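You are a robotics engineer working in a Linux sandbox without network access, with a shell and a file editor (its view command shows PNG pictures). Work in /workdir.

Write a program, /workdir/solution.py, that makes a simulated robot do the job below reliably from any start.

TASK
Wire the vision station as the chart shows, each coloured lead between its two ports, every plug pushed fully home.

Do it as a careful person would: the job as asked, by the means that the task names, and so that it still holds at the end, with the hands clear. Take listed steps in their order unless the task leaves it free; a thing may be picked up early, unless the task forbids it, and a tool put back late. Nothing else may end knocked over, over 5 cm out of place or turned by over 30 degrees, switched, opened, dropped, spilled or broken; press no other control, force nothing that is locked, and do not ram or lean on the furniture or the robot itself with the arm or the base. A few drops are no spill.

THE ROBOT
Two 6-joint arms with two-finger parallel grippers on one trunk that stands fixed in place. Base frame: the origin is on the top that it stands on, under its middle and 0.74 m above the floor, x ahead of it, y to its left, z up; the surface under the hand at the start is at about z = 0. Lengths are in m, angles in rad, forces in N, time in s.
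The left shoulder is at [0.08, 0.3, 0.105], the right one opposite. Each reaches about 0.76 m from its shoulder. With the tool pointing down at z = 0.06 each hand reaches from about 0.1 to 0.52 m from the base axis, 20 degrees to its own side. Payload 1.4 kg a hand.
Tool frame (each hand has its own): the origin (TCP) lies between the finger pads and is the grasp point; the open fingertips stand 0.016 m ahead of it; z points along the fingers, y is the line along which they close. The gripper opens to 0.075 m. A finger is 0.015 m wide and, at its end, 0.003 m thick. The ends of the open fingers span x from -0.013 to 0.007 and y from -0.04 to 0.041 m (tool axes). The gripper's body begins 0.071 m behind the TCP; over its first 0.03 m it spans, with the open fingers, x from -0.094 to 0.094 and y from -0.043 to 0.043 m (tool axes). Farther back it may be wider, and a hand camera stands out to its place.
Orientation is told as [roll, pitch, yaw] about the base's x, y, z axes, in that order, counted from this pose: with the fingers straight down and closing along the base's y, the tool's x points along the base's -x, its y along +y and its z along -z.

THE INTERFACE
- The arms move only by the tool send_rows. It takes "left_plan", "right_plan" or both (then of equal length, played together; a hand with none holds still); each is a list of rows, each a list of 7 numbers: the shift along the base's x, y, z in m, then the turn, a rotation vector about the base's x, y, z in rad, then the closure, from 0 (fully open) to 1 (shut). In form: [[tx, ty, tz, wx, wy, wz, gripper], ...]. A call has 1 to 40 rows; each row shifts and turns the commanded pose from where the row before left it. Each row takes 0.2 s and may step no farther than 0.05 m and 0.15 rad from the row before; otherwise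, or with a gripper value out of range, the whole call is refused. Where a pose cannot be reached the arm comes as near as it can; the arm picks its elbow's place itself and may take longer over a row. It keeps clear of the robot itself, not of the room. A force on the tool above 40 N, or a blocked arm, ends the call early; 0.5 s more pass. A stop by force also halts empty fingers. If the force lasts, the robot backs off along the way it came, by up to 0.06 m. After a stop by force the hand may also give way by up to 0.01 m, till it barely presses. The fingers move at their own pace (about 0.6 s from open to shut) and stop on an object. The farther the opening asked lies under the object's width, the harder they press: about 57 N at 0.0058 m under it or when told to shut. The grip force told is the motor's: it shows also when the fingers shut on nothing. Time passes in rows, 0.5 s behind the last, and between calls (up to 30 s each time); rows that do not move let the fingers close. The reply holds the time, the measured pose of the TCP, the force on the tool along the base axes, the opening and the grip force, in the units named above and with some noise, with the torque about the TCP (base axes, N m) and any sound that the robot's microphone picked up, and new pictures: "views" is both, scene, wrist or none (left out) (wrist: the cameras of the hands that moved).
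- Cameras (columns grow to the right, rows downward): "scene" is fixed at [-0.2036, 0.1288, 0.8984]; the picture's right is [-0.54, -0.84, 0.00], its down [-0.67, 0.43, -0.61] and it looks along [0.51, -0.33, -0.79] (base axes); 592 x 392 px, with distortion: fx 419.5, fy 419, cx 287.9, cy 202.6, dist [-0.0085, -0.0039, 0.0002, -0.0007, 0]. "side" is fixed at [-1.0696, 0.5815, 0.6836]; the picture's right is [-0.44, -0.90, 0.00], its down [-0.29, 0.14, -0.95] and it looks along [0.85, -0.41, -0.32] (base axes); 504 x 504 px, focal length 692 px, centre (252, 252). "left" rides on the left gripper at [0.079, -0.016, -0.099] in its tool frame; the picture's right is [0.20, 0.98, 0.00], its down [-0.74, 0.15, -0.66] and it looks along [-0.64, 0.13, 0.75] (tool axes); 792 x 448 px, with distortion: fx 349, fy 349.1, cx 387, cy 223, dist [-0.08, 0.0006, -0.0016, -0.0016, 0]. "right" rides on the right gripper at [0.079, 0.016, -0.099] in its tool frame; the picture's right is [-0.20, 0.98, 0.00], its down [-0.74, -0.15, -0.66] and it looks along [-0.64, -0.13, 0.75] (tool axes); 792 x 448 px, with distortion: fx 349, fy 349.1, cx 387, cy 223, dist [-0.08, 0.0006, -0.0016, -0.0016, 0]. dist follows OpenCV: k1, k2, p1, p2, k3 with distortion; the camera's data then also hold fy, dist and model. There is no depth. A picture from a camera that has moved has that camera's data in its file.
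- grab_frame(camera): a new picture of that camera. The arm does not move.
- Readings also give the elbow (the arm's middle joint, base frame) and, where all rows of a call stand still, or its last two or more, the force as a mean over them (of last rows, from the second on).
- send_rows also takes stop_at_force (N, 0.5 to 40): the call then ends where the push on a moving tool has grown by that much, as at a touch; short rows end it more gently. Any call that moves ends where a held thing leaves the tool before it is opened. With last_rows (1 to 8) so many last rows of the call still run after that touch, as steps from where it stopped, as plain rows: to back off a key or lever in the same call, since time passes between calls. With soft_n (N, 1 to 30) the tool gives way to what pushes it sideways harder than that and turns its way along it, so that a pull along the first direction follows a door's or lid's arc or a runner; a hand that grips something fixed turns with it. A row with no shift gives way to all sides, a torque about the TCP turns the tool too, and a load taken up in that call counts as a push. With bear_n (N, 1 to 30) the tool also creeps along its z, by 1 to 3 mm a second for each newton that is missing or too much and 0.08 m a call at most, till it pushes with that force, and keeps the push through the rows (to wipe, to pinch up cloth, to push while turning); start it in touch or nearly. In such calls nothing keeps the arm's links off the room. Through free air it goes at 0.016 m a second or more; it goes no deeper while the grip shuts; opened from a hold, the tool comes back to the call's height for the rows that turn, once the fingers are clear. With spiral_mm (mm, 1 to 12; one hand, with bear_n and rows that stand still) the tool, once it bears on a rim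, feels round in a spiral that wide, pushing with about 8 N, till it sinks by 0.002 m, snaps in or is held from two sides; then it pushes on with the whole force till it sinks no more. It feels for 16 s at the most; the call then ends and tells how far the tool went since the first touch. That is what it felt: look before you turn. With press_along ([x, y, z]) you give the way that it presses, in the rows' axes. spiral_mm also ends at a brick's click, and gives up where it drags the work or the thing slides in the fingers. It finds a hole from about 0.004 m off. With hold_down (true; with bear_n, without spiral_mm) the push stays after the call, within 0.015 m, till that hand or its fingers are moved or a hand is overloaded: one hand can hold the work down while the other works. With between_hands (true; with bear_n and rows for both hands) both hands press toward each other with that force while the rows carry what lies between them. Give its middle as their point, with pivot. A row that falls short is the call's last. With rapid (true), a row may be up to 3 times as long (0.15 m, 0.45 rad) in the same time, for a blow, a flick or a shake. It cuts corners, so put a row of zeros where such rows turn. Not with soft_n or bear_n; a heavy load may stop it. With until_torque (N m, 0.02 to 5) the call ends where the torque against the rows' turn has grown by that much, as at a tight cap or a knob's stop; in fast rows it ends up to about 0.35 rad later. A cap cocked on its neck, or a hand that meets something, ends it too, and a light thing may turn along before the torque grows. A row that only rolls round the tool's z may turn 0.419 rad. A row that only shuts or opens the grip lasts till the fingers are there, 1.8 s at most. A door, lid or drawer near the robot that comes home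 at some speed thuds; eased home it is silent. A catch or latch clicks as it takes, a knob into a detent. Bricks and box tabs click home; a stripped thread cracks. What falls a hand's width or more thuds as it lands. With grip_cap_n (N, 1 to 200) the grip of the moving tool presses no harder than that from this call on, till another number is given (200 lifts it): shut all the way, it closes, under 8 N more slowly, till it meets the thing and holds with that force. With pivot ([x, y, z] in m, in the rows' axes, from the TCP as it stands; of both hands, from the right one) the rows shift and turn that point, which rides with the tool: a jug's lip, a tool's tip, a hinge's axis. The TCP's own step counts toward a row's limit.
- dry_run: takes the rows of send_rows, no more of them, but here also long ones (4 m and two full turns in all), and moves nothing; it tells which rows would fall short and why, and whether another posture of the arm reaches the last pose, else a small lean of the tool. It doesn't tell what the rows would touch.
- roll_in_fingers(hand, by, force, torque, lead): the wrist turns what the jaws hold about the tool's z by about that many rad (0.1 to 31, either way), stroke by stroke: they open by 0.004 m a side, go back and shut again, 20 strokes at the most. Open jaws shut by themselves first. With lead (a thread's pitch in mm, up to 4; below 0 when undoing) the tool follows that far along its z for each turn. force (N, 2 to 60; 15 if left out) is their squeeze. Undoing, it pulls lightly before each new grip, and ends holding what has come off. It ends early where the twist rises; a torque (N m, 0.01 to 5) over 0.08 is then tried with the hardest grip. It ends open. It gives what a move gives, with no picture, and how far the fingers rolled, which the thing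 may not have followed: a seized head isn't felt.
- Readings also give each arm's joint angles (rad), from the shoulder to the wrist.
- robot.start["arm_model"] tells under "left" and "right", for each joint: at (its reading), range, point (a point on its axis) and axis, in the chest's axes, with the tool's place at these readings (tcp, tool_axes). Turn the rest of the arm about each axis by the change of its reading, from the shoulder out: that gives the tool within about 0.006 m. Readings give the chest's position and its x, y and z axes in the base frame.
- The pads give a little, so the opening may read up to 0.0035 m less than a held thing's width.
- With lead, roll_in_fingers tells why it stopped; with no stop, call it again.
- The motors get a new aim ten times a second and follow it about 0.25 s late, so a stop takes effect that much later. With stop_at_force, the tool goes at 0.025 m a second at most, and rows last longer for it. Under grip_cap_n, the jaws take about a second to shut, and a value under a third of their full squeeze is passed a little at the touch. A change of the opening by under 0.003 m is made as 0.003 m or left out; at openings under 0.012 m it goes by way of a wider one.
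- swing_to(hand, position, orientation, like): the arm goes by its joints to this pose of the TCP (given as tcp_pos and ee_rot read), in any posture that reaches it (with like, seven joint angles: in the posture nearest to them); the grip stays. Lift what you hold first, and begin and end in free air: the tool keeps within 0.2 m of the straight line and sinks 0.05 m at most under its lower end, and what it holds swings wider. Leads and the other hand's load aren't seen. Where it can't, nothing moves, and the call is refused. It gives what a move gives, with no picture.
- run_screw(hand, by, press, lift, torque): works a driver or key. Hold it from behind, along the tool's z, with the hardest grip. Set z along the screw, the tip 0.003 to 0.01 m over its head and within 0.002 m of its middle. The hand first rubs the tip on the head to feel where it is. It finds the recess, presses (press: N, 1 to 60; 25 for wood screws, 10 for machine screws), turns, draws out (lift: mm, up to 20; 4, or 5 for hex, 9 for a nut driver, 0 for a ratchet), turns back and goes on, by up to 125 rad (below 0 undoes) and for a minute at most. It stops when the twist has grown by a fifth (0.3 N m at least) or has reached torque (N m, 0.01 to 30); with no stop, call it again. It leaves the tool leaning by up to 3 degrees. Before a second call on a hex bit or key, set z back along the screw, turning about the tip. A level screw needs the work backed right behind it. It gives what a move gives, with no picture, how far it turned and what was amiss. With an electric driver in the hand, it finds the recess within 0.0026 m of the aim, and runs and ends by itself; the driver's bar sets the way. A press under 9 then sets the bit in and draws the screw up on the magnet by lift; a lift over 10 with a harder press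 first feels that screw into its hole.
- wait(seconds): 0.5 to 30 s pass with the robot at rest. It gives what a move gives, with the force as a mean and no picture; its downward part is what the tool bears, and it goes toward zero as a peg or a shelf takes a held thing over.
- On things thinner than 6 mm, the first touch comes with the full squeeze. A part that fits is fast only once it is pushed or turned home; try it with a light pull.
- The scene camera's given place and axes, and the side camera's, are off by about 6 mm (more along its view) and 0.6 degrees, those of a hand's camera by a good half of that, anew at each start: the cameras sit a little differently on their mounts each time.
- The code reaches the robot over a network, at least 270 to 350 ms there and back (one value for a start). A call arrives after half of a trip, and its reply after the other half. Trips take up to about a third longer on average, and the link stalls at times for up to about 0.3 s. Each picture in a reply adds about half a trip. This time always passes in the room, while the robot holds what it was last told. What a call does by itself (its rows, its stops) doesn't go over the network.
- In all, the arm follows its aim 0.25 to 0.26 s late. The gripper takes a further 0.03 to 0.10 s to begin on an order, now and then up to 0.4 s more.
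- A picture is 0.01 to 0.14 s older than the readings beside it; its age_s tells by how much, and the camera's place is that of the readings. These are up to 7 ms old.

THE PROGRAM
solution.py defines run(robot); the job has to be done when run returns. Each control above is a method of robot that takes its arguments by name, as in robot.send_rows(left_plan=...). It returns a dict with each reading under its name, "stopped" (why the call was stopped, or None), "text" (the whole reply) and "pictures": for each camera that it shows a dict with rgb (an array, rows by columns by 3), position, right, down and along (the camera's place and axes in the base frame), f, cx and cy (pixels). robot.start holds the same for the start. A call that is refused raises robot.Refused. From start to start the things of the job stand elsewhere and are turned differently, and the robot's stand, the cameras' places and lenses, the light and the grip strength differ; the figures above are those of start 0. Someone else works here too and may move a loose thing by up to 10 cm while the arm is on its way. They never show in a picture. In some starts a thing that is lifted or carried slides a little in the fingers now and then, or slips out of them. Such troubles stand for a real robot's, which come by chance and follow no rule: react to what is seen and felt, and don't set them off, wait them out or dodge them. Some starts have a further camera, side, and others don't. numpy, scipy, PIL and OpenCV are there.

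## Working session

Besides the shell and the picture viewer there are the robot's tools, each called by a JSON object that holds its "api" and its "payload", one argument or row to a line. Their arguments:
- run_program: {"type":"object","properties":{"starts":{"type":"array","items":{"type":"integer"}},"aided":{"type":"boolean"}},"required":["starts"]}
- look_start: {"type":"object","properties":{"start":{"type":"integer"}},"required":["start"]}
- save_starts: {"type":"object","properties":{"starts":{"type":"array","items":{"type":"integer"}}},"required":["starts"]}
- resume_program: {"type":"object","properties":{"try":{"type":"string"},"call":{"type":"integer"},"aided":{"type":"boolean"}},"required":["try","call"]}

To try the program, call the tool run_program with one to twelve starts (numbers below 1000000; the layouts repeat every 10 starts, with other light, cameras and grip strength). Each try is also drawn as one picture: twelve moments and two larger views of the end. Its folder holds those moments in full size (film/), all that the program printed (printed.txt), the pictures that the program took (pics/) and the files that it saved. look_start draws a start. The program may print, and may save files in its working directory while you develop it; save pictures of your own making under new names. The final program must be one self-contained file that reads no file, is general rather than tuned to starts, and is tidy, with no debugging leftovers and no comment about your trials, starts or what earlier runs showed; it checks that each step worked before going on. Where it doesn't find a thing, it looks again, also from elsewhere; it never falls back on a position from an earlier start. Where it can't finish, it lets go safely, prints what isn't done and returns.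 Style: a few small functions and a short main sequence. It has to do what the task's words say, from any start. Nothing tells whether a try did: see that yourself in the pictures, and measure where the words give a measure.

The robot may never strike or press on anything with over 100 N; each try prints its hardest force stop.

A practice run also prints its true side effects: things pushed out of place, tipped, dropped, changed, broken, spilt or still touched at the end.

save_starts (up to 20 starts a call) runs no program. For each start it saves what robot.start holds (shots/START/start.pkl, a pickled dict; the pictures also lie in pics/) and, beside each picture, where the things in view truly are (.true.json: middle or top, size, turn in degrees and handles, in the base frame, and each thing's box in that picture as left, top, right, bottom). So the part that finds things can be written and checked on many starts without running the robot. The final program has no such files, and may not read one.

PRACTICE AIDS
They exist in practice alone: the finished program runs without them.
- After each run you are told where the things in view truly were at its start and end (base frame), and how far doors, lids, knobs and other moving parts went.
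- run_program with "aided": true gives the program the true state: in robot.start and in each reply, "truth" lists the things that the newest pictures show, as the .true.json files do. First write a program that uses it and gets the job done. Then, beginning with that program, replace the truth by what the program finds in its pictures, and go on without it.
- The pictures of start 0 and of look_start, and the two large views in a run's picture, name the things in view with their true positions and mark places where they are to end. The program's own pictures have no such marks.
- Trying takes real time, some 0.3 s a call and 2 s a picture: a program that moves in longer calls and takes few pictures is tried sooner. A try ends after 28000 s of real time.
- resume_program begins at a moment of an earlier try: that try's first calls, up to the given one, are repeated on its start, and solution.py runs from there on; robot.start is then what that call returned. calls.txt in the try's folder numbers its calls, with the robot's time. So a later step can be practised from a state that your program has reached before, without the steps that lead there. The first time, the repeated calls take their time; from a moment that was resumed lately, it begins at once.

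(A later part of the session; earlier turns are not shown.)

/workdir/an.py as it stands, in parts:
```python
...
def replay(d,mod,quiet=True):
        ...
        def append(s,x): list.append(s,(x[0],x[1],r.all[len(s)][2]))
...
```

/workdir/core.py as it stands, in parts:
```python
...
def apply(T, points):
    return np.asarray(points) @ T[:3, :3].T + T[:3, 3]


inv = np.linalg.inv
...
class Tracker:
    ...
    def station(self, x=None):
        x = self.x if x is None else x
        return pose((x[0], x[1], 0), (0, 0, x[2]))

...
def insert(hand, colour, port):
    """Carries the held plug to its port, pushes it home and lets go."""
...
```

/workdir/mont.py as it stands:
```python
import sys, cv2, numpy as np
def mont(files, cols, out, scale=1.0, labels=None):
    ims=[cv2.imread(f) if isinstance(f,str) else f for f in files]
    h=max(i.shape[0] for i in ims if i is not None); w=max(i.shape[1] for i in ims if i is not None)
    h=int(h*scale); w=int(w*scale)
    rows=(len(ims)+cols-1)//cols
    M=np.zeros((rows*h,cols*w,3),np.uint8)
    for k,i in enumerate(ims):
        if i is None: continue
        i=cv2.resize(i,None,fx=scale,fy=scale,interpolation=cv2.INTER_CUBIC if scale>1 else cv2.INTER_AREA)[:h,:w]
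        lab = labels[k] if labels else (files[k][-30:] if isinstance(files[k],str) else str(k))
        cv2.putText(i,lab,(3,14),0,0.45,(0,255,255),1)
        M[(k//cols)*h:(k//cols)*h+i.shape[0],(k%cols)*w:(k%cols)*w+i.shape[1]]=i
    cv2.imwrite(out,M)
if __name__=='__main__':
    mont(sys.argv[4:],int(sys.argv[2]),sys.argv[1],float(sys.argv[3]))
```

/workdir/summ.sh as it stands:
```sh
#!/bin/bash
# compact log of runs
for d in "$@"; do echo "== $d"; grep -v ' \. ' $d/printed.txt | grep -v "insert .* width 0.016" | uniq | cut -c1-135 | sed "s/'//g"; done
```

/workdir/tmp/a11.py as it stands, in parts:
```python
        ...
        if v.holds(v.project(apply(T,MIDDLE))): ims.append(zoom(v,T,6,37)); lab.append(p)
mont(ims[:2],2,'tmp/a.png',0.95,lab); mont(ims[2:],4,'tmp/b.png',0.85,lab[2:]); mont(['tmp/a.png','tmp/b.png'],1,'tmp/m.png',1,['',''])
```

{"api": "run_program", "payload": {
  "starts": [1,2,3,4],
  "aided": true
}}

```text
start 1: the program ran to its end; ended at 1278 s after 914 calls; force stops 1, the hardest at 49 N; side effects: none; picture: runs/017_start1/film.png
truly, at the start (base frame, m): green lead middle [0.226, -0.182, 0.004]; green plug middle [0.343, -0.169, 0.008], turned -34.0 degrees; green plug middle [0.21, -0.08, 0.008], turned -34.0 degrees; red lead middle [0.138, 0.053, 0.004]; red plug middle [0.24, 0.107, 0.008], turned -13.0 degrees; red plug middle [0.084, 0.142, 0.008], turned -13.0 degrees; yellow lead middle [0.678, -0.394, 0.004]; yellow plug middle [0.785, -0.369, 0.008], turned -30.0 degrees; blue lead middle [0.344, -0.324, 0.004]; blue plug middle [0.29, -0.229, 0.008], turned -17.0 degrees; blue plug middle [0.443, -0.276, 0.008], turned -17.0 degrees; wiring chart middle [0.529, 0.027, 0.191], turned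 -49.0 degrees; leaflet middle [0.821, 0.284, 0.133], turned 135.0 degrees
truly, at the end (base frame, m): green lead middle [0.275, -0.094, 0.047]; green plug middle [0.386, -0.127, 0.042], turned -46.0 degrees; green plug middle [0.285, -0.027, 0.042], turned -44.0 degrees; red lead middle [0.244, -0.089, 0.037]; red plug middle [0.361, -0.104, 0.042], turned -45.0 degrees; red plug middle [0.231, 0.025, 0.042], turned -43.0 degrees; yellow lead middle [0.452, -0.29, 0.029]; yellow plug middle [0.433, -0.177, 0.042], turned -44.0 degrees; yellow plug middle [0.563, -0.308, 0.042], turned -43.0 degrees; blue lead middle [0.456, -0.283, 0.018]; blue plug middle [0.421, -0.204, 0.009], turned -63.0 degrees; blue plug middle [0.479, -0.267, 0.008], turned 47.0 degrees; wiring chart middle [0.529, 0.027, 0.191], turned -49.0 degrees; leaflet middle [0.821, 0.284, 0.133], turned 135.0 degrees
14]     . cmd (4.0 0.8 0.6) F (-4.5 2.4 -0.8) at (-10.6 -1.4 -0.1 -0.5 0.9 -0.3) UNSEEN 8 
[816]     . cmd (4.0 1.5 0.7) F (-5.0 4.2 -2.3) at (-10.3 -1.3 -0.1 -0.6 1.0 -0.1) UNSEEN 8 
[818]     . cmd (4.0 2.2 0.7) F (-5.0 2.9 -1.8) at (-10.3 -1.2 -0.0 -0.7 1.0 -0.1) UNSEEN 8 
[820]     . cmd (4.0 2.9 0.7) F (-5.2 1.2 -1.6) at (-10.4 -1.3 -0.0 -0.6 0.9 -0.1) UNSEEN 8 
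[822]     . cmd (4.0 3.6 0.7) F (-4.7 0.4 -2.2) at (-10.5 -1.3 0.1 -0.6 0.9 -0.1) UNSEEN 8 
[824]     . cmd (4.0 4.3 0.7) F (-5.0 1.5 -2.0) at (-10.3 -1.2 0.1 -0.6 1.0 0.0) UNSEEN 8 
[826]     . cmd (7.0 2.1 0.3) F (-9.4 6.7 -1.3) at (-9.9 -1.1 0.1 -0.6 0.8 0.1) UNSEEN 8 
[828]     . cmd (4.0 2.8 0.3) F (-4.2 2.5 -0.4) at (-9.5 -1.1 0.0 -0.6 0.8 0.2) UNSEEN 8 
[830]     . cmd (4.0 3.5 0.3) F (-5.0 0.8 -1.8) at (-9.5 -1.0 0.0 -0.6 0.8 0.2) UNSEEN 8 
[832]     . cmd (4.0 4.2 0.3) F (-5.0 0.3 -2.3) at (-9.3 -1.0 0.0 -0.6 0.8 0.3) UNSEEN 8 
[834]     . cmd (7.0 2.1 0.1) F (-8.2 2.1 -0.7) at (-9.1 -1.0 0.0 -0.5 0.7 0.3) UNSEEN 7 
[836]     . cmd (10.0 1.1 0.1) F (-10.4 4.9 0.5) at (-9.0 -0.9 0.0 -0.5 0.7 0.2) UNSEEN 7 
[838]     . cmd (13.0 0.5 0.0) F (-13.4 5.4 -3.0) at (-6.2 -0.2 0.2 -0.7 0.2 0.7) UNSEEN 8 
[840]     . cmd (16.0 0.3 0.0) F (-16.3 5.6 -3.9) at (-5.3 -0.1 0.2 -0.8 0.2 0.8) UNSEEN 8 
[842]     . cmd (19.0 0.1 0.0) F (-16.9 4.0 -4.9) at (-1.8 -0.1 0.3 -1.5 0.2 1.1) UNSEEN 6 snap
[844]     . cmd (0.0 0.0 0.0) F (-0.3 7.5 -4.6) at (-2.5 -0.3 0.2 -1.3 0.5 0.8) UNSEEN 6 snap
[844]   PUSH SENSOR True aimed (-10.7 6.5 -2.5) end (-2.5 -0.3 0.2) steps 19 light 13 Fmax 17 snap
[846]  > inspect
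   seat LIGHT 0 0.95 [-0.6 -0.6 -0. ]
   seat LIGHT -0.8 0.92 [-1.6  0.7  1.1]
   seat LIGHT 0.8 0.96 [ 0.4  0.1 -0.8]
   seat CAMERA 0 0.97 [-1.4  0.2  1. ]
   seat CAMERA -0.8 0.97 [-0.9  0.7  0.8]
   seat CAMERA 0.8 0.95 [-0.6 -0.4  0.6]
   seat OUT 2 0 0.97 [-0.9  0.3  1. ]
   seat OUT 2 -0.8 0.99 [-0.3  0.8  0.7]
   seat OUT 2 0.8 1.0 [-0.4 -0.1  0.4]
   seat LAN 0 0.97 [ 0.3  0.1 -0.1]
   seat LAN -0.8 1.0 [ 0.9 -0.5 -0.5]
   seat LAN 0.8 1.0 [-0.1 -0.1  0.3]
   seat USB 0 0.0 [-0. -0.  0.]
   seat USB -0.8 0.0 [0. 0. 0.]
   seat USB 0.8 0.0 [-0.  0.  0.]
   seat IN 1 0 1.0 [-0.9  0.   1. ]
   seat IN 1 -0.8 1.0 [-0.7  0.9  1. ]
   seat IN 1 0.8 0.97 [-0.1 -0.4  0.3]
   seat BEACON 0 0.0 [0. 0. 0.]
   seat BEACON -0.8 0.0 [0. 0. 0.]
[906]   no route (200 -60 110 y46)
   seat SENSOR 0 0.19 [-1.3 -0.9 -0. ]
   seat SENSOR -0.8 0.46 [-0.5 -0.5  0.1]
[912]   no route (276 -60 110 y46)
seated 8
cpu 66

start 2: the program ran to its end; ended at 755 s after 590 calls; force stops 3, the hardest at 106 N; side effects: none; picture: runs/017_start2/film.png
truly, at the start (base frame, m): green lead middle [0.224, -0.207, 0.004]; green plug middle [0.333, -0.186, 0.008], turned -33.0 degrees; green plug middle [0.198, -0.1, 0.008], turned -33.0 degrees; red lead middle [0.164, 0.115, 0.004]; red plug middle [0.269, 0.146, 0.008], turned -27.0 degrees; red plug middle [0.126, 0.218, 0.008], turned -27.0 degrees; yellow lead middle [0.505, -0.475, 0.004]; yellow plug middle [0.55, -0.375, 0.008], turned -72.0 degrees; blue lead middle [0.423, -0.334, 0.004]; blue plug middle [0.389, -0.231, 0.008], turned -29.0 degrees; blue plug middle [0.529, -0.308, 0.008], turned -29.0 degrees; wiring chart middle [0.555, 0.022, 0.191], turned -53.0 degrees; leaflet middle [0.821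, 0.284, 0.133], turned 135.0 degrees
truly, at the end (base frame, m): green lead middle [0.281, -0.134, 0.033]; green plug middle [0.387, -0.127, 0.042], turned -44.0 degrees; green plug middle [0.285, -0.027, 0.041], turned -44.0 degrees; red lead middle [0.251, -0.087, 0.033]; red plug middle [0.361, -0.104, 0.042], turned -46.0 degrees; red plug middle [0.231, 0.026, 0.042], turned -44.0 degrees; yellow lead middle [0.45, -0.291, 0.037]; yellow plug middle [0.433, -0.177, 0.042], turned -44.0 degrees; yellow plug middle [0.563, -0.307, 0.043], turned -44.0 degrees; blue lead middle [0.405, -0.258, 0.032]; blue plug middle [0.408, -0.153, 0.042], turned -46.0 degrees; blue plug middle [0.509, -0.255, 0.042], turned -44.0 degrees; wiring chart middle [0.555, 0.022, 0.191], turned -53.0 degrees; leaflet middle [0.821, 0.284, 0.133], turned 135.0 degrees
0) 231
[477]  pick (-159 -20 7 y-0) tilt 0.65
[484]  insert CAMERA width 0.016
[485]   . held True (-2.1 0.0 -4.9 -0.9 20.9 -1.1) seen 21
[488]   . held False (-2.1 0.0 -4.9 -0.9 20.9 -1.1) seen 20
[491]   . held False (-2.1 0.0 -4.9 -0.9 20.9 -1.1) seen 13
[494]   . held False (-2.1 0.0 -4.9 -0.9 20.9 -1.1) seen 21
[498]   . held False (-2.1 0.0 -4.9 -0.9 20.9 -1.1) seen 21
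[500]   . held False (-2.1 0.0 -4.9 -0.9 20.9 -1.1) seen 19
[502]   . held False (-2.1 0.0 -4.9 -0.9 20.9 -1.1) seen 19
[505]     . cmd (2.0 0.0 0.0) F (0.7 -0.4 -1.0) at (-9.3 -0.8 -0.8 0.1 -0.2 -0.2) UNSEEN 19 
[507]     . cmd (5.0 0.0 0.0) F (-3.2 -0.8 -4.0) at (-8.8 -0.8 -0.7 0.0 -0.2 -0.2) UNSEEN 19 
[509]     . cmd (8.0 0.0 0.0) F (-7.4 -0.4 -3.0) at (-7.4 -0.9 -0.8 -0.1 -0.4 -0.0) UNSEEN 19 
[511]     . cmd (11.0 0.0 0.0) F (-7.1 -0.7 -6.8) at (-6.5 -0.9 -0.7 -0.1 -0.4 -0.0) UNSEEN 19 
[513]     . cmd (14.0 0.0 0.0) F (-9.5 1.1 -7.6) at (-5.0 -1.0 -0.8 -0.1 -0.5 0.2) UNSEEN 18 
[515]     . cmd (17.0 0.0 0.0) F (-11.7 0.1 -5.5) at (-4.1 -0.9 -0.8 -0.2 -0.5 0.2) UNSEEN 18 
[517]     . cmd (20.0 0.0 0.0) F (-14.8 0.1 -6.1) at (-3.4 -1.0 -0.7 -0.3 -0.5 0.3) UNSEEN 18 
[519]     . cmd (23.0 0.0 0.0) F (-17.7 1.3 -8.5) at (-2.3 -0.9 -0.7 -0.3 -0.6 0.3) UNSEEN 17 
[521]     . cmd (26.0 0.0 0.0) F (-15.5 -0.1 -9.5) at (0.5 -0.9 -0.6 -0.5 -0.8 0.2) UNSEEN 18 snap
[523]     . cmd (0.0 0.0 0.0) F (2.1 0.5 -1.3) at (0.2 -1.0 -0.7 -0.0 -0.7 0.0) UNSEEN 18 snap
[523]   PUSH CAMERA True aimed (-11.2 0.8 -2.8) end (0.2 -1.0 -0.7) steps 10 light 2 Fmax 18 snap
[525]  > inspect
   seat LIGHT 0 0.95 [ 1.  -1.2 -0.7]
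   seat LIGHT -0.8 1.0 [-0.4 -0.4  0.6]
   seat LIGHT 0.8 1.0 [ 1.5 -0.1 -1.1]
   seat CAMERA 0 0.92 [-1.3 -0.2  0.4]
   seat CAMERA -0.8 0.98 [-0.6 -0.7 -0.5]
   seat CAMERA 0.8 0.99 [-1.1 -0.2  0.3]
   seat OUT 2 0 0.98 [ 1.2 -0.2 -0.7]
   seat OUT 2 -0.8 0.97 [ 0.8 -0.5 -0.4]
   seat OUT 2 0.8 1.0 [ 0.6  0.4 -0.6]
   seat LAN 0 0.94 [ 0.8 -0.4 -0.7]
   seat LAN -0.8 1.0 [ 0.6 -0.9 -0.7]
   seat LAN 0.8 0.99 [ 0.5  0.3 -0.5]
   seat USB 0 1.0 [-1.1  0.1 -0. ]
   seat USB -0.8 0.98 [-0.5 -0.5 -0.8]
   seat USB 0.8 1.0 [-1.6 -0.2 -0. ]
   seat IN 1 0 0.89 [ 0.3 -0.3 -0. ]
   seat IN 1 -0.8 1.0 [ 0.7 -0.8 -0.5]
   seat IN 1 0.8 1.0 [ 0.6 -0.  -0.3]
   seat BEACON 0 0.96 [-1.  -0.7  0.1]
   seat BEACON -0.8 1.0 [-1.1 -0.5 -0. ]
[585]   no route (200 -60 110 y46)
[585]   no route (236 -50 110 y0)
   seat SENSOR -0.8 0.46 [ 0.5 -0.4  0.1]
[588]   no route (276 -60 110 y46)
seated 8
cpu 35

start 3: the program ran to its end; ended at 932 s after 644 calls; force stops 8, the hardest at 47 N; side effects: none; picture: runs/017_start3/film.png
truly, at the start (base frame, m): green lead middle [0.212, -0.193, 0.004]; green plug middle [0.316, -0.156, 0.008], turned -24.0 degrees; green plug middle [0.17, -0.09, 0.008], turned -24.0 degrees; red lead middle [0.121, -0.018, 0.004]; red plug middle [0.23, -0.004, 0.008], turned -36.0 degrees; red plug middle [0.1, 0.09, 0.008], turned -36.0 degrees; yellow lead middle [0.53, -0.427, 0.004]; yellow plug middle [0.553, -0.32, 0.008], turned -59.0 degrees; yellow plug middle [0.635, -0.457, 0.008], turned -59.0 degrees; blue lead middle [0.344, -0.285, 0.004]; blue plug middle [0.391, -0.187, 0.008], turned -73.0 degrees; blue plug middle [0.438, -0.34, 0.008], turned -73.0 degrees; wiring chart middle [0.598, -0.039, 0.191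], turned -46.0 degrees; leaflet middle [0.821, 0.284, 0.133], turned 135.0 degrees
truly, at the end (base frame, m): green lead middle [0.28, -0.129, 0.027]; green plug middle [0.387, -0.127, 0.042], turned -44.0 degrees; green plug middle [0.284, -0.026, 0.041], turned -47.0 degrees; red lead middle [0.247, -0.087, 0.034]; red plug middle [0.361, -0.104, 0.042], turned -46.0 degrees; red plug middle [0.231, 0.026, 0.042], turned -45.0 degrees; yellow lead middle [0.45, -0.29, 0.036]; yellow plug middle [0.433, -0.176, 0.042], turned -45.0 degrees; yellow plug middle [0.563, -0.306, 0.042], turned -45.0 degrees; blue lead middle [0.405, -0.257, 0.031]; blue plug middle [0.409, -0.152, 0.042], turned -46.0 degrees; blue plug middle [0.51, -0.254, 0.042], turned -44.0 degrees; wiring chart middle [0.598, -0.039, 0.191], turned -46.0 degrees; leaflet middle [0.821, 0.284, 0.133], turned 135.0 degrees
) at (-1.6 0.2 -0.2 0.4 -0.6 -0.3) UNSEEN 6 
[442]     . cmd (19.0 0.0 0.0) F (-21.8 4.1 -2.1) at (2.5 0.1 -0.3 0.3 -1.1 0.1) UNSEEN 6 snap
[444]     . cmd (0.0 0.0 0.0) F (-0.1 0.0 -0.2) at (2.2 -0.0 -0.3 0.2 -0.4 0.2) UNSEEN 6 snap
[444]   PUSH SENSOR True aimed (-7.8 -0.1 -1.2) end (2.2 -0.0 -0.3) steps 9 light 4 Fmax 22 snap
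[464]   no route (330 -80 140 y-17)
[467] search green ['CAMERA'] 1657
[467]  > bring_plug
[467]  > tow
green lead: stopped in row 7 (right hand): the force on the tool passed its limit at 47 N (the readings are from after the stop); the commanded pose is now the measured one
[475]  > recover
[495]   no route (330 -80 140 y-17)
[498] search green ['CAMERA'] 1710
[498]  > bring_plug
[498]  > tow
green lead: stopped in row 13 (right hand): the force on the tool passed its limit at 47 N (the readings are from after the stop); the commanded pose is now the measured one
[502]  > recover
[522]   no route (330 -80 140 y-17)
[525] search green ['CAMERA'] 1711
[525]  > bring_plug
[525]  > tow
green lead: stopped in row 9 (right hand): the force on the tool passed its limit at 45 N (the readings are from after the stop); the commanded pose is now the measured one
[529]  > recover
[549]   no route (330 -80 140 y-17)
[552] search green ['CAMERA'] 1598
[552]  > bring_plug
[552]  > tow
green lead: the fingers did not close on it
[556]  > recover
[576]   no route (330 -80 140 y-17)
[579] search green ['CAMERA'] 1598
[579]  > bring_plug
[579]  > tow
green lead: stopped in row 8 (right hand): the force on the tool passed its limit at 42 N (the readings are from after the stop); the commanded pose is now the measured one
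[583]  > recover
[585]  > inspect
   seat LIGHT 0 1.0 [ 0.2 -0.6 -0.2]
   seat LIGHT -0.8 0.97 [-1.2  0.8  1. ]
   seat LIGHT 0.8 1.0 [ 1.   0.4 -1.1]
   seat OUT 2 0 1.0 [ 0.5  0.1 -0.3]
   seat OUT 2 -0.8 1.0 [ 0.5 -0.2 -0.2]
   seat OUT 2 0.8 1.0 [ 0.6  0.5 -0.7]
   seat LAN 0 1.0 [ 0.4 -0.2 -0.4]
   seat LAN -0.8 1.0 [ 0.4 -0.4 -0.2]
   seat LAN 0.8 1.0 [ 0.3  0.1 -0.2]
   seat USB 0 1.0 [-0.5  0.   0.7]
   seat USB -0.8 0.97 [0.1 0.2 0.5]
   seat USB 0.8 1.0 [-0.9 -0.5  0.9]
   seat IN 1 0 1.0 [-0.5 -0.   0.4]
   seat IN 1 -0.8 1.0 [ 0.4 -0.4 -0.4]
   seat IN 1 0.8 1.0 [-0.3 -0.1  0.2]
   seat BEACON 0 1.0 [-1.2 -0.2  0.9]
   seat BEACON -0.8 1.0 [-1.4  0.5  0.8]
[636]   no route (200 -60 110 y46)
   seat SENSOR 0 0.13 [-1.2 -0.  -0.5]
   seat SENSOR -0.8 0.44 [ 0.7 -0.1  0.1]
[642]   no route (276 -60 110 y46)
seated 7
cpu 44

start 4: the program ran to its end; ended at 1003 s after 727 calls; force stops 0; side effects: none; picture: runs/017_start4/film.png
truly, at the start (base frame, m): green lead middle [0.16, -0.081, 0.005]; green plug middle [0.265, -0.115, 0.008], turned -61.0 degrees; green plug middle [0.189, 0.026, 0.008], turned -62.0 degrees; red lead middle [0.016, 0.11, 0.004]; red plug middle [0.124, 0.125, 0.008], turned -35.0 degrees; red plug middle [-0.007, 0.217, 0.008], turned -35.0 degrees; yellow lead middle [0.43, -0.411, 0.004]; yellow plug middle [0.445, -0.303, 0.008], turned -55.0 degrees; yellow plug middle [0.538, -0.433, 0.008], turned -55.0 degrees; blue lead middle [0.224, -0.148, 0.004]; blue plug middle [0.248, -0.042, 0.008], turned -60.0 degrees; blue plug middle [0.329, -0.18, 0.008], turned -60.0 degrees; wiring chart middle [0.514, 0.083, 0.191], turned -39.0 degrees; leaflet middle [0.75, 0.354, 0.133], turned 135.0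 degrees
truly, at the end (base frame, m): green lead middle [0.224, -0.067, 0.03]; green plug middle [0.316, -0.057, 0.042], turned -44.0 degrees; green plug middle [0.215, 0.045, 0.042], turned -45.0 degrees; red lead middle [0.129, 0.016, 0.018]; red plug middle [0.089, -0.029, 0.009], turned 23.0 degrees; red plug middle [0.159, 0.096, 0.042], turned 134.0 degrees; yellow lead middle [0.379, -0.219, 0.036]; yellow plug middle [0.363, -0.106, 0.042], turned -45.0 degrees; yellow plug middle [0.493, -0.236, 0.042], turned -45.0 degrees; blue lead middle [0.328, -0.164, 0.025]; blue plug middle [0.338, -0.081, 0.042], turned -46.0 degrees; blue plug middle [0.438, -0.183, 0.041], turned -48.0 degrees; wiring chart middle [0.514, 0.083, 0.191], turned -39.0 degrees; leaflet middle [0.75, 0.354, 0.133], turned 135.0 degrees
[581]   dry run refuses  row 23 (row 23: the arm would meet the robot's body; short by 0.007 m and 0.017 rad; no clear posture
[582]   dry run refuses  row 23 (row 23: the arm would meet the robot's body; short by 0.007 m and 0.017 rad; no clear posture
[583]   dry run refuses  row 24 (row 24: the arm would meet the robot's body; short by 0.008 m and 0.0 rad; no clear posture r
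[583]   no route (-150 -300 56 y-14)
[584]   dry run refuses  row 18 (row 18: the arm would meet the robot's body; short by 0.006 m and 0.017 rad; no clear posture
[585]   dry run refuses  row 19 (row 19: the arm would meet the robot's body; short by 0.008 m and 0.017 rad; no clear posture
[586]   dry run refuses  row 19 (row 19: the arm would meet the robot's body; short by 0.007 m and 0.0 rad; no clear posture r
[586]   no route (-150 -300 56 y-14)
[587]   dry run refuses  row 16 (row 16: the arm would meet the robot's body; short by 0.005 m and 0.017 rad; no clear posture
[588]   dry run refuses  row 17 (row 17: the arm would meet the robot's body; short by 0.005 m and 0.017 rad; no clear posture
[590]  pick (-152 -310 6 y-194) tilt 0.2
[597]   . held True (-7.6 -0.7 -7.8 -80.5 0.7 160.9) seen 0
[597]  > put_down
[623] search red ['OUT 2'] (-222 -185 6 y-128) 998
[623]  > bring_plug
[623]  > tow
[636] search red ['OUT 2'] (-102 -159 6 y-83) 398
[636]  > bring_plug
[638]  pick (-102 -159 6 y-83) tilt 0.3
[646]   . held True (0.4 0.7 6.8 -1.2 -28.1 1.8) seen 15
[646]  > put_down
[654] search red ['OUT 2'] (-158 -160 6 y-93) 457
[654]  > bring_plug
[656]  pick (-158 -160 6 y-93) tilt 0.3
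[663]   . held False (-28.0 -0.0 -2.8 31.3 0.0 -177.3) seen 6
[663]  > put_down
[668]  > inspect
   seat LIGHT 0 1.0 [-1.5 -0.2  0.2]
[671]   no route (-276 -60 110 y-46)
   seat LIGHT 0.8 1.0 [-0.8  0.4 -0.5]
   seat CAMERA 0 0.99 [-0.5  0.   0.6]
   seat CAMERA -0.8 1.0 [0.  0.1 0.2]
   seat CAMERA 0.8 0.99 [0.1 0.  0.1]
   seat LAN 0 0.98 [ 0.7 -0.2 -0.4]
   seat LAN -0.8 1.0 [ 0.3 -0.3 -0.2]
   seat LAN 0.8 0.99 [ 0.8  0.4 -0.5]
   seat USB 0 1.0 [-0.   0.2  0.4]
   seat USB -0.8 1.0 [ 0.6 -0.2 -0.2]
   seat USB 0.8 1.0 [-0.4 -0.3  0.6]
   seat IN 1 0 1.0 [ 0.3 -0.   0.1]
   seat IN 1 -0.8 1.0 [ 0.5 -0.2 -0.1]
   seat IN 1 0.8 1.0 [-0.1 -0.3  0.3]
   seat BEACON 0 1.0 [-2.2  0.   0.4]
   seat BEACON -0.8 1.0 [-0.9 -0.  -0.5]
   seat BEACON 0.8 0.99 [-2.9 -1.1  0.8]
   seat SENSOR 0 0.14 [-0.3  0.2 -0.5]
   seat SENSOR -0.8 0.43 [ 0.8 -0.  -0. ]
[725]   no route (276 -60 110 y46)
seated 7
cpu 53
```

```bash
cd /workdir && cp core.py tmp/core_017.py; sed -i 's/| grep -v "insert/| grep -v "^   seat" | grep -v "insert/' summ.sh; ./summ.sh runs/017_start2 | sed 's/ (the readings are.*//' | cut -c1-125
```

```text
== runs/017_start2
[17] search green [CAMERA, LAN] (-174 -114 6 y14) (-15 -78 6 y11) 241
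[19]  pick (-15 -78 6 y11) tilt 0.65
[50]   PUSH LAN True aimed (-8.5 -0.2 0.1) end (1.1 -0.1 -0.2) steps 7 light 2 Fmax 16 snap
[58] search green [CAMERA] (-179 -112 6 y29) 476
[60]  pick (-179 -112 6 y29) tilt 0.65
green lead: stopped in row 2 (right hand): the arm was blocked; the commanded pose is now the measured one
[96]  > recover
[96]  > put_down
[109]   no route (100 -140 130 y0)
[115]   no route (330 -80 140 y-17)
[118] search green [CAMERA] 1261
[118]  > bring_plug
[118]  > tow
green lead: stopped in row 4 (right hand): the force on the tool passed its limit at 40 N
[126]  > recover
[137]   no route (100 -140 130 y0)
[143]   no route (330 -80 140 y-17)
[146] search green [CAMERA] 1273
[146]  > bring_plug
[146]  > tow
green lead: stopped in row 15 (right hand): the force on the tool passed its limit at 106 N
[150]  > recover
[161]   no route (100 -140 130 y0)
[167]   no route (330 -80 140 y-17)
[170] search green [CAMERA] 1251
[170]  > bring_plug
[170]  > tow
green lead: the fingers did not close on it
[174]  > recover
[176]   no route (100 -140 130 y0)
[182] search blue [USB, BEACON] (208 -24 6 y16) (57 -69 6 y13) 630
[184]  pick (57 -69 6 y13) tilt 0.65
[219]   PUSH USB True aimed (-7.1 -1.4 -0.5) end (0.5 -0.2 -0.2) steps 8 light 4 Fmax 15 snap
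[224] search blue [BEACON] (202 -24 7 y-16) 207
[226]  pick (202 -24 7 y-16) tilt 0.7
[262]   PUSH BEACON True aimed (-6.6 0.2 0.2) end (0.0 -0.1 0.0) steps 9 light 2 Fmax 30 snap
[273] search red [LIGHT, OUT 2] (-451 60 8 y20) (-299 115 6 y18) 901
[273]  > bring_plug
[273]  > tow
[289] search red [LIGHT, OUT 2] (-153 -127 6 y44) (-169 -83 6 y-226) 702
[291]  pick (-153 -127 6 y44) tilt 0.65
[326]   PUSH LIGHT True aimed (-6.7 -0.0 -0.4) end (1.0 -0.8 -0.0) steps 7 light 2 Fmax 19 snap
[331] search red [OUT 2] (-161 -6 6 y42) 405
[331]  > bring_plug
[331]  > tow
[344]   no route (100 -140 130 y0)
[347] search red [OUT 2] (-111 -58 7 y10) 783
[349]  pick (-111 -58 7 y10) tilt 0.65
[385]   PUSH OUT 2 True aimed (-7.8 -0.2 -0.4) end (1.7 -0.1 -0.2) steps 8 light 2 Fmax 21 snap
[387]   no route (100 -140 130 y0)
[390] search yellow [IN 1, SENSOR] (284 -59 6 y-28) (429 -133 7 y-27) 449
[392]  pick (284 -59 6 y-28) tilt 0.65
[427]   PUSH IN 1 True aimed (-8.2 0.1 -1.0) end (1.2 -0.3 -0.0) steps 8 light 2 Fmax 22 snap
[432] search yellow [SENSOR] (249 -109 7 y-43) 68
[434]  pick (249 -109 7 y-43) tilt 0.65
[470]   PUSH SENSOR True aimed (-7.3 -0.6 0.9) end (1.9 -0.4 -0.0) steps 6 light 2 Fmax 16 snap
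[475] search green [CAMERA] (-159 -20 7 y-0) 231
[477]  pick (-159 -20 7 y-0) tilt 0.65
[523]   PUSH CAMERA True aimed (-11.2 0.8 -2.8) end (0.2 -1.0 -0.7) steps 10 light 2 Fmax 18 snap
[525]  > inspect
[585]   no route (200 -60 110 y46)
[585]   no route (236 -50 110 y0)
[588]   no route (276 -60 110 y46)
seated 8
cpu 35
```

```bash
cd /workdir && ./summ.sh runs/017_start3 | sed 's/ (the readings are.*//' | cut -c1-125 | head -48
```

```text
== runs/017_start3
[19] search green [CAMERA, LAN] (-202 -127 6 y21) (-51 -69 6 y21) 209
[21]  pick (-51 -69 6 y21) tilt 0.65
[54]   PUSH LAN True aimed (-8.9 -0.6 0.2) end (1.0 -0.1 -0.0) steps 7 light 2 Fmax 18 snap
[62] search green [CAMERA] (-207 -125 6 y45) 576
[64]  pick (-207 -125 6 y45) tilt 0.65
[70]  insert CAMERA width 0.0158
green lead: stopped in row 2 (right hand): the arm was blocked; the commanded pose is now the measured one
[99]  > recover
[99]  > put_down
[121]   no route (330 -80 140 y-17)
[124] search green [CAMERA] 1791
[124]  > bring_plug
[124]  > tow
green lead: stopped in row 12 (right hand): the force on the tool passed its limit at 44 N
[128]  > recover
[148]   no route (330 -80 140 y-17)
[151] search green [CAMERA] 1790
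[151]  > bring_plug
[151]  > tow
green lead: stopped in row 18 (right hand): the force on the tool passed its limit at 46 N
[155]  > recover
[175]   no route (330 -80 140 y-17)
[178] search green [CAMERA] 1884
[178]  > bring_plug
[178]  > tow
green lead: stopped in row 10 (right hand): the force on the tool passed its limit at 45 N
[182]  > recover
[187] search blue [USB, BEACON] (178 -114 6 y-29) (36 -38 7 y-28) 505
[189]  pick (36 -38 7 y-28) tilt 0.65
[197]  insert USB width 0.0158
[224]   PUSH USB True aimed (-7.7 -0.6 -0.0) end (-0.4 0.0 0.3) steps 8 light 2 Fmax 21 snap
[232] search blue [BEACON] (178 -114 9 y-29) 465
[234]  pick (178 -114 9 y-29) tilt 0.7
[267]   PUSH BEACON True aimed (-8.1 1.5 -0.7) end (-1.0 0.1 0.4) steps 8 light 4 Fmax 20 snap
[272] search red [LIGHT, OUT 2] (-380 -46 6 y10) (-219 -20 6 y10) 360
[274]  pick (-219 -20 6 y10) tilt 0.65
[311]   PUSH OUT 2 True aimed (-9.4 0.5 -2.8) end (0.8 0.1 -0.0) steps 9 light 4 Fmax 24 snap
[316] search red [LIGHT] (-261 -66 6 y36) 248
[318]  pick (-261 -66 6 y36) tilt 0.65
[349]   PUSH LIGHT True aimed (-7.5 0.2 -0.8) end (-0.7 0.3 0.1) steps 7 light 3 Fmax 13 snap
[354] search yellow [IN 1, SENSOR] (400 -56 6 y-15) (243 -16 6 y-14) 420
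[356]  pick (243 -16 6 y-14) tilt 0.65
[395]   PUSH IN 1 True aimed (-8.9 -0.6 -1.2) end (-0.5 0.2 0.2) steps 10 light 5 Fmax 16 snap
[400] search yellow [SENSOR] (253 -76 7 y-35) 79
[402]  pick (253 -76 7 y-35) tilt 0.65
[444]   PUSH SENSOR True aimed (-7.8 -0.1 -1.2) end (2.2 -0.0 -0.3) steps 9 light 4 Fmax 22 snap
[464]   no route (330 -80 140 y-17)
```

```bash
cd /workdir && awk '/^\[(6[0-9]|[78][0-9]|9[0-6])\]/' runs/017_start2/printed.txt | cut -c1-110; echo; awk '/^\[([789][0-9])\]/' runs/017_start3/printed.txt | cut -c1-110 | tail -16; cat > tmp/a13.py <<'E'
import sys; sys.path.insert(0,'/workdir')
from an import *
V=replay('runs/017_start2','core')
ims=[];lab=[]
for n in (68,71,94,100):
    v=min(V,key=lambda v:abs(v.n-n)); im=v.rgb[:,:,::-1].astype(np.uint8).copy(); ims.append(im[40:330,220:560]); lab.append(str(v.n))
mont(ims,4,'tmp/m.png',1.15,lab)
E
python3 tmp/a13.py
```

```text
[60]  pick (-179 -112 6 y29) tilt 0.65
[67]  insert CAMERA width 0.0162
[68]   . held True (0.4 0.7 0.5 -0.0 -1.0 1.1) seen 13
[71]   . held True (-0.4 0.9 0.9 -0.6 -1.1 1.3) seen 24
[75]   . held True (-0.2 0.8 0.8 -0.2 -1.1 0.9) seen 24
[77]   . held True (-0.3 0.9 0.9 -0.1 -1.4 1.1) seen 23
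[80]     . cmd (2.0 0.0 0.0) F (-1.6 0.2 -2.5) at (-9.6 -0.3 0.3 -0.1 0.3 0.0)  22 
[82]     . cmd (5.0 0.0 0.0) F (-3.0 0.0 -1.3) at (-8.8 -0.2 0.2 -0.3 0.2 -0.3)  21 
[84]     . cmd (8.0 0.0 0.0) F (-6.2 0.8 -3.6) at (-5.3 -0.3 0.1 0.2 0.0 -0.5)  21 
[86]     . cmd (11.0 0.0 0.0) F (-9.8 0.6 -1.1) at (-3.9 -0.3 0.0 0.5 -0.3 -0.5)  21 
[88]     . cmd (14.0 0.0 0.0) F (-15.7 -0.3 -1.5) at (-3.0 -0.4 -0.2 0.1 -0.5 -0.3)  21 
[90]     . cmd (17.0 0.0 0.0) F (-17.7 -0.4 -2.6) at (0.2 0.0 -0.0 0.4 -0.5 0.1)  20 
[92]     . cmd (20.0 0.0 0.0) F (-22.4 0.5 -1.1) at (1.5 -0.1 -0.2 0.3 -0.9 0.1)  20 
[94]     . cmd (23.0 0.0 0.0) F (-25.6 -0.2 -4.0) at (1.4 0.0 -0.2 0.0 -0.7 0.4)  20 
[96]  > recover
[96]  > put_down

[70]  insert CAMERA width 0.0158
[71]   . held True (0.1 0.5 0.8 0.5 -3.4 0.3) seen 7
[74]   . held True (-0.8 0.7 0.8 0.1 -3.1 0.3) seen 25
[78]   . held True (-0.9 0.7 1.3 0.7 -4.5 0.3) seen 24
[80]   . held True (-0.7 0.7 1.3 0.5 -4.6 0.4) seen 23
[82]   . held True (-1.0 0.8 1.3 0.3 -4.4 0.4) seen 23
[85]     . cmd (2.0 0.0 0.0) F (-1.7 -0.3 -0.2) at (-9.7 0.4 0.2 -0.2 0.9 -0.1)  22 
[87]     . cmd (5.0 0.0 0.0) F (-3.2 -0.2 -1.9) at (-8.4 0.2 0.4 -0.1 0.1 -0.2)  22 
[89]     . cmd (8.0 0.0 0.0) F (-8.6 -0.2 -2.8) at (-5.3 0.3 0.2 -0.0 -0.1 -0.3)  22 
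[91]     . cmd (11.0 0.0 0.0) F (-12.1 0.1 -1.7) at (-4.0 0.4 0.2 -0.0 -0.5 -0.1)  21 
[93]     . cmd (14.0 0.0 0.0) F (-13.9 -0.6 -4.5) at (-0.1 0.2 0.0 0.1 -0.8 -0.6)  20 
[95]     . cmd (17.0 0.0 0.0) F (-19.7 -0.9 0.4) at (1.0 0.1 -0.0 0.1 -0.7 -0.8)  20 
[97]     . cmd (20.0 0.0 0.0) F (-23.3 -0.9 0.0) at (0.9 0.2 0.0 0.2 -0.5 -0.7)  20 
[99]  > recover
[99]  > put_down
```

View /workdir/tmp/m.png

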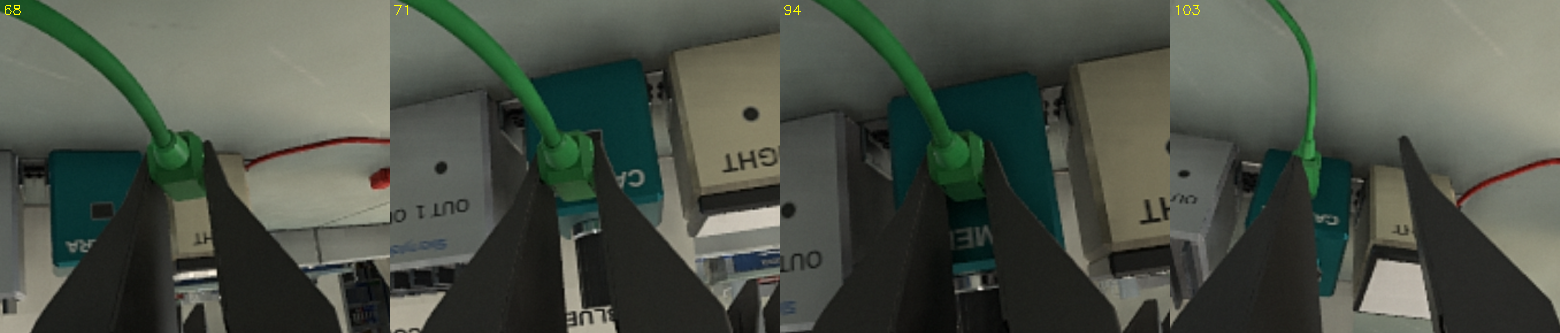

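```bash
cd /workdir && cat > tmp/a14.py <<'E'
import sys; sys.path.insert(0,'/workdir')
from an import *
import pickle,collections
for s in (1,2,3,4):
    d='runs/017_start%d'%s
    L=pickle.load(open(d+'/rec.pkl','rb'))['log']; S=pickle.load(open(d+'/snaps.pkl','rb')); h=pickle.loads(S[min(S)]); St=inv(h.eye.station())
    print(s,[(i+1,r['heard']) for i,(n,k,r) in enumerate(L) if r.get('heard')])
    for i,(n,k,r) in enumerate(L):
        if r.get('stopped') and (s!=3 or i<190):
            print('  ',i+1,r['stopped'][11:75],'at',(apply(St,r['right_tcp_pos'])*1e3).round(),'rot',np.round(r['right_ee_rot'],2),'rows',len(k['right_plan']),'q',np.round(r['right_joint angles'],2)[[0,1,3,4,5,6]])
E
python3 tmp/a14.py
```

```text
1 [(127, 'snap'), (254, 'snap'), (299, 'snap'), (379, 'pop'), (468, 'snap'), (555, 'snap'), (605, 'pop'), (687, 'snap'), (747, 'snap'), (841, 'snap'), (846, 'pop')]
   59 row 2 (right hand): the arm was blocked; the commanded pose is n at [-17. -10.  56.] rot [ 0.01 -0.71  0.76] rows 2 q [ 0.42 -0.02  2.23  0.25  1.35 -0.26]
   62 row 4 (right hand): the force on the tool passed its limit at 49 at [-21. -11.  58.] rot [-0.11 -0.8   0.8 ] rows 6 q [ 0.47 -0.1   2.37  0.08  1.44 -0.23]
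2 [(47, 'snap'), (149, 'pop'), (216, 'snap'), (259, 'snap'), (323, 'snap'), (382, 'snap'), (424, 'snap'), (467, 'snap'), (520, 'snap')]
   95 row 2 (right hand): the arm was blocked; the commanded pose is n at [-159.  -35.   43.] rot [-0.04 -0.59  0.88] rows 2 q [ 0.87 -0.01  2.24  0.33  1.6  -0.01]
   98 row 4 (right hand): the force on the tool passed its limit at 50 at [-156.  -36.   43.] rot [ 0.08 -0.69  0.86] rows 6 q [ 0.79 -0.08  2.35  0.18  1.45 -0.05]
   125 row 4 (right hand): the force on the tool passed its limit at 40 at [-156.  -68.   22.] rot [-0.06 -0.71  1.01] rows 9 q [ 0.84 -0.18  2.54  0.07  1.52 -0.13]
   149 row 15 (right hand): the force on the tool passed its limit at 1 at [-140.  -68.   29.] rot [-0.21 -0.64  0.99] rows 17 q [ 0.89 -0.16  2.47  0.18  1.72 -0.08]
3 [(51, 'snap'), (221, 'snap'), (264, 'snap'), (308, 'snap'), (346, 'snap'), (392, 'snap'), (441, 'snap')]
   98 row 2 (right hand): the arm was blocked; the commanded pose is n at [-160.    3.   70.] rot [ 0.   -0.7   0.77] rows 2 q [ 0.97 -0.07  2.23  0.3   1.7   0.16]
   101 row 4 (right hand): the force on the tool passed its limit at 47 at [-157.   -2.   74.] rot [ 0.15 -0.8   0.75] rows 6 q [ 0.9  -0.18  2.37  0.13  1.53  0.1 ]
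   127 row 12 (right hand): the force on the tool passed its limit at 4 at [-179.  -33.   73.] rot [-0.16 -0.83  0.98] rows 19 q [ 1.13 -0.28  2.46  0.16  1.84  0.1 ]
   154 row 18 (right hand): the force on the tool passed its limit at 4 at [-171.  -27.   45.] rot [-0.2  -0.84  0.96] rows 18 q [ 1.12 -0.19  2.53 -0.01  1.89  0.11]
   181 row 10 (right hand): the force on the tool passed its limit at 4 at [-176.  -33.   72.] rot [-0.18 -0.82  0.99] rows 18 q [ 1.12 -0.27  2.45  0.16  1.85  0.09]
4 [(48, 'snap'), (86, 'snap'), (126, 'snap'), (168, 'snap'), (362, 'snap'), (405, 'snap'), (446, 'snap'), (478, 'pop'), (515, 'snap')]
   475 row 2 (right hand): the arm was blocked; the commanded pose is n at [231. -13.  56.] rot [-0.01 -0.64  0.77] rows 2 q [ 0.05  0.33  1.78  0.52  1.17 -0.61]
```

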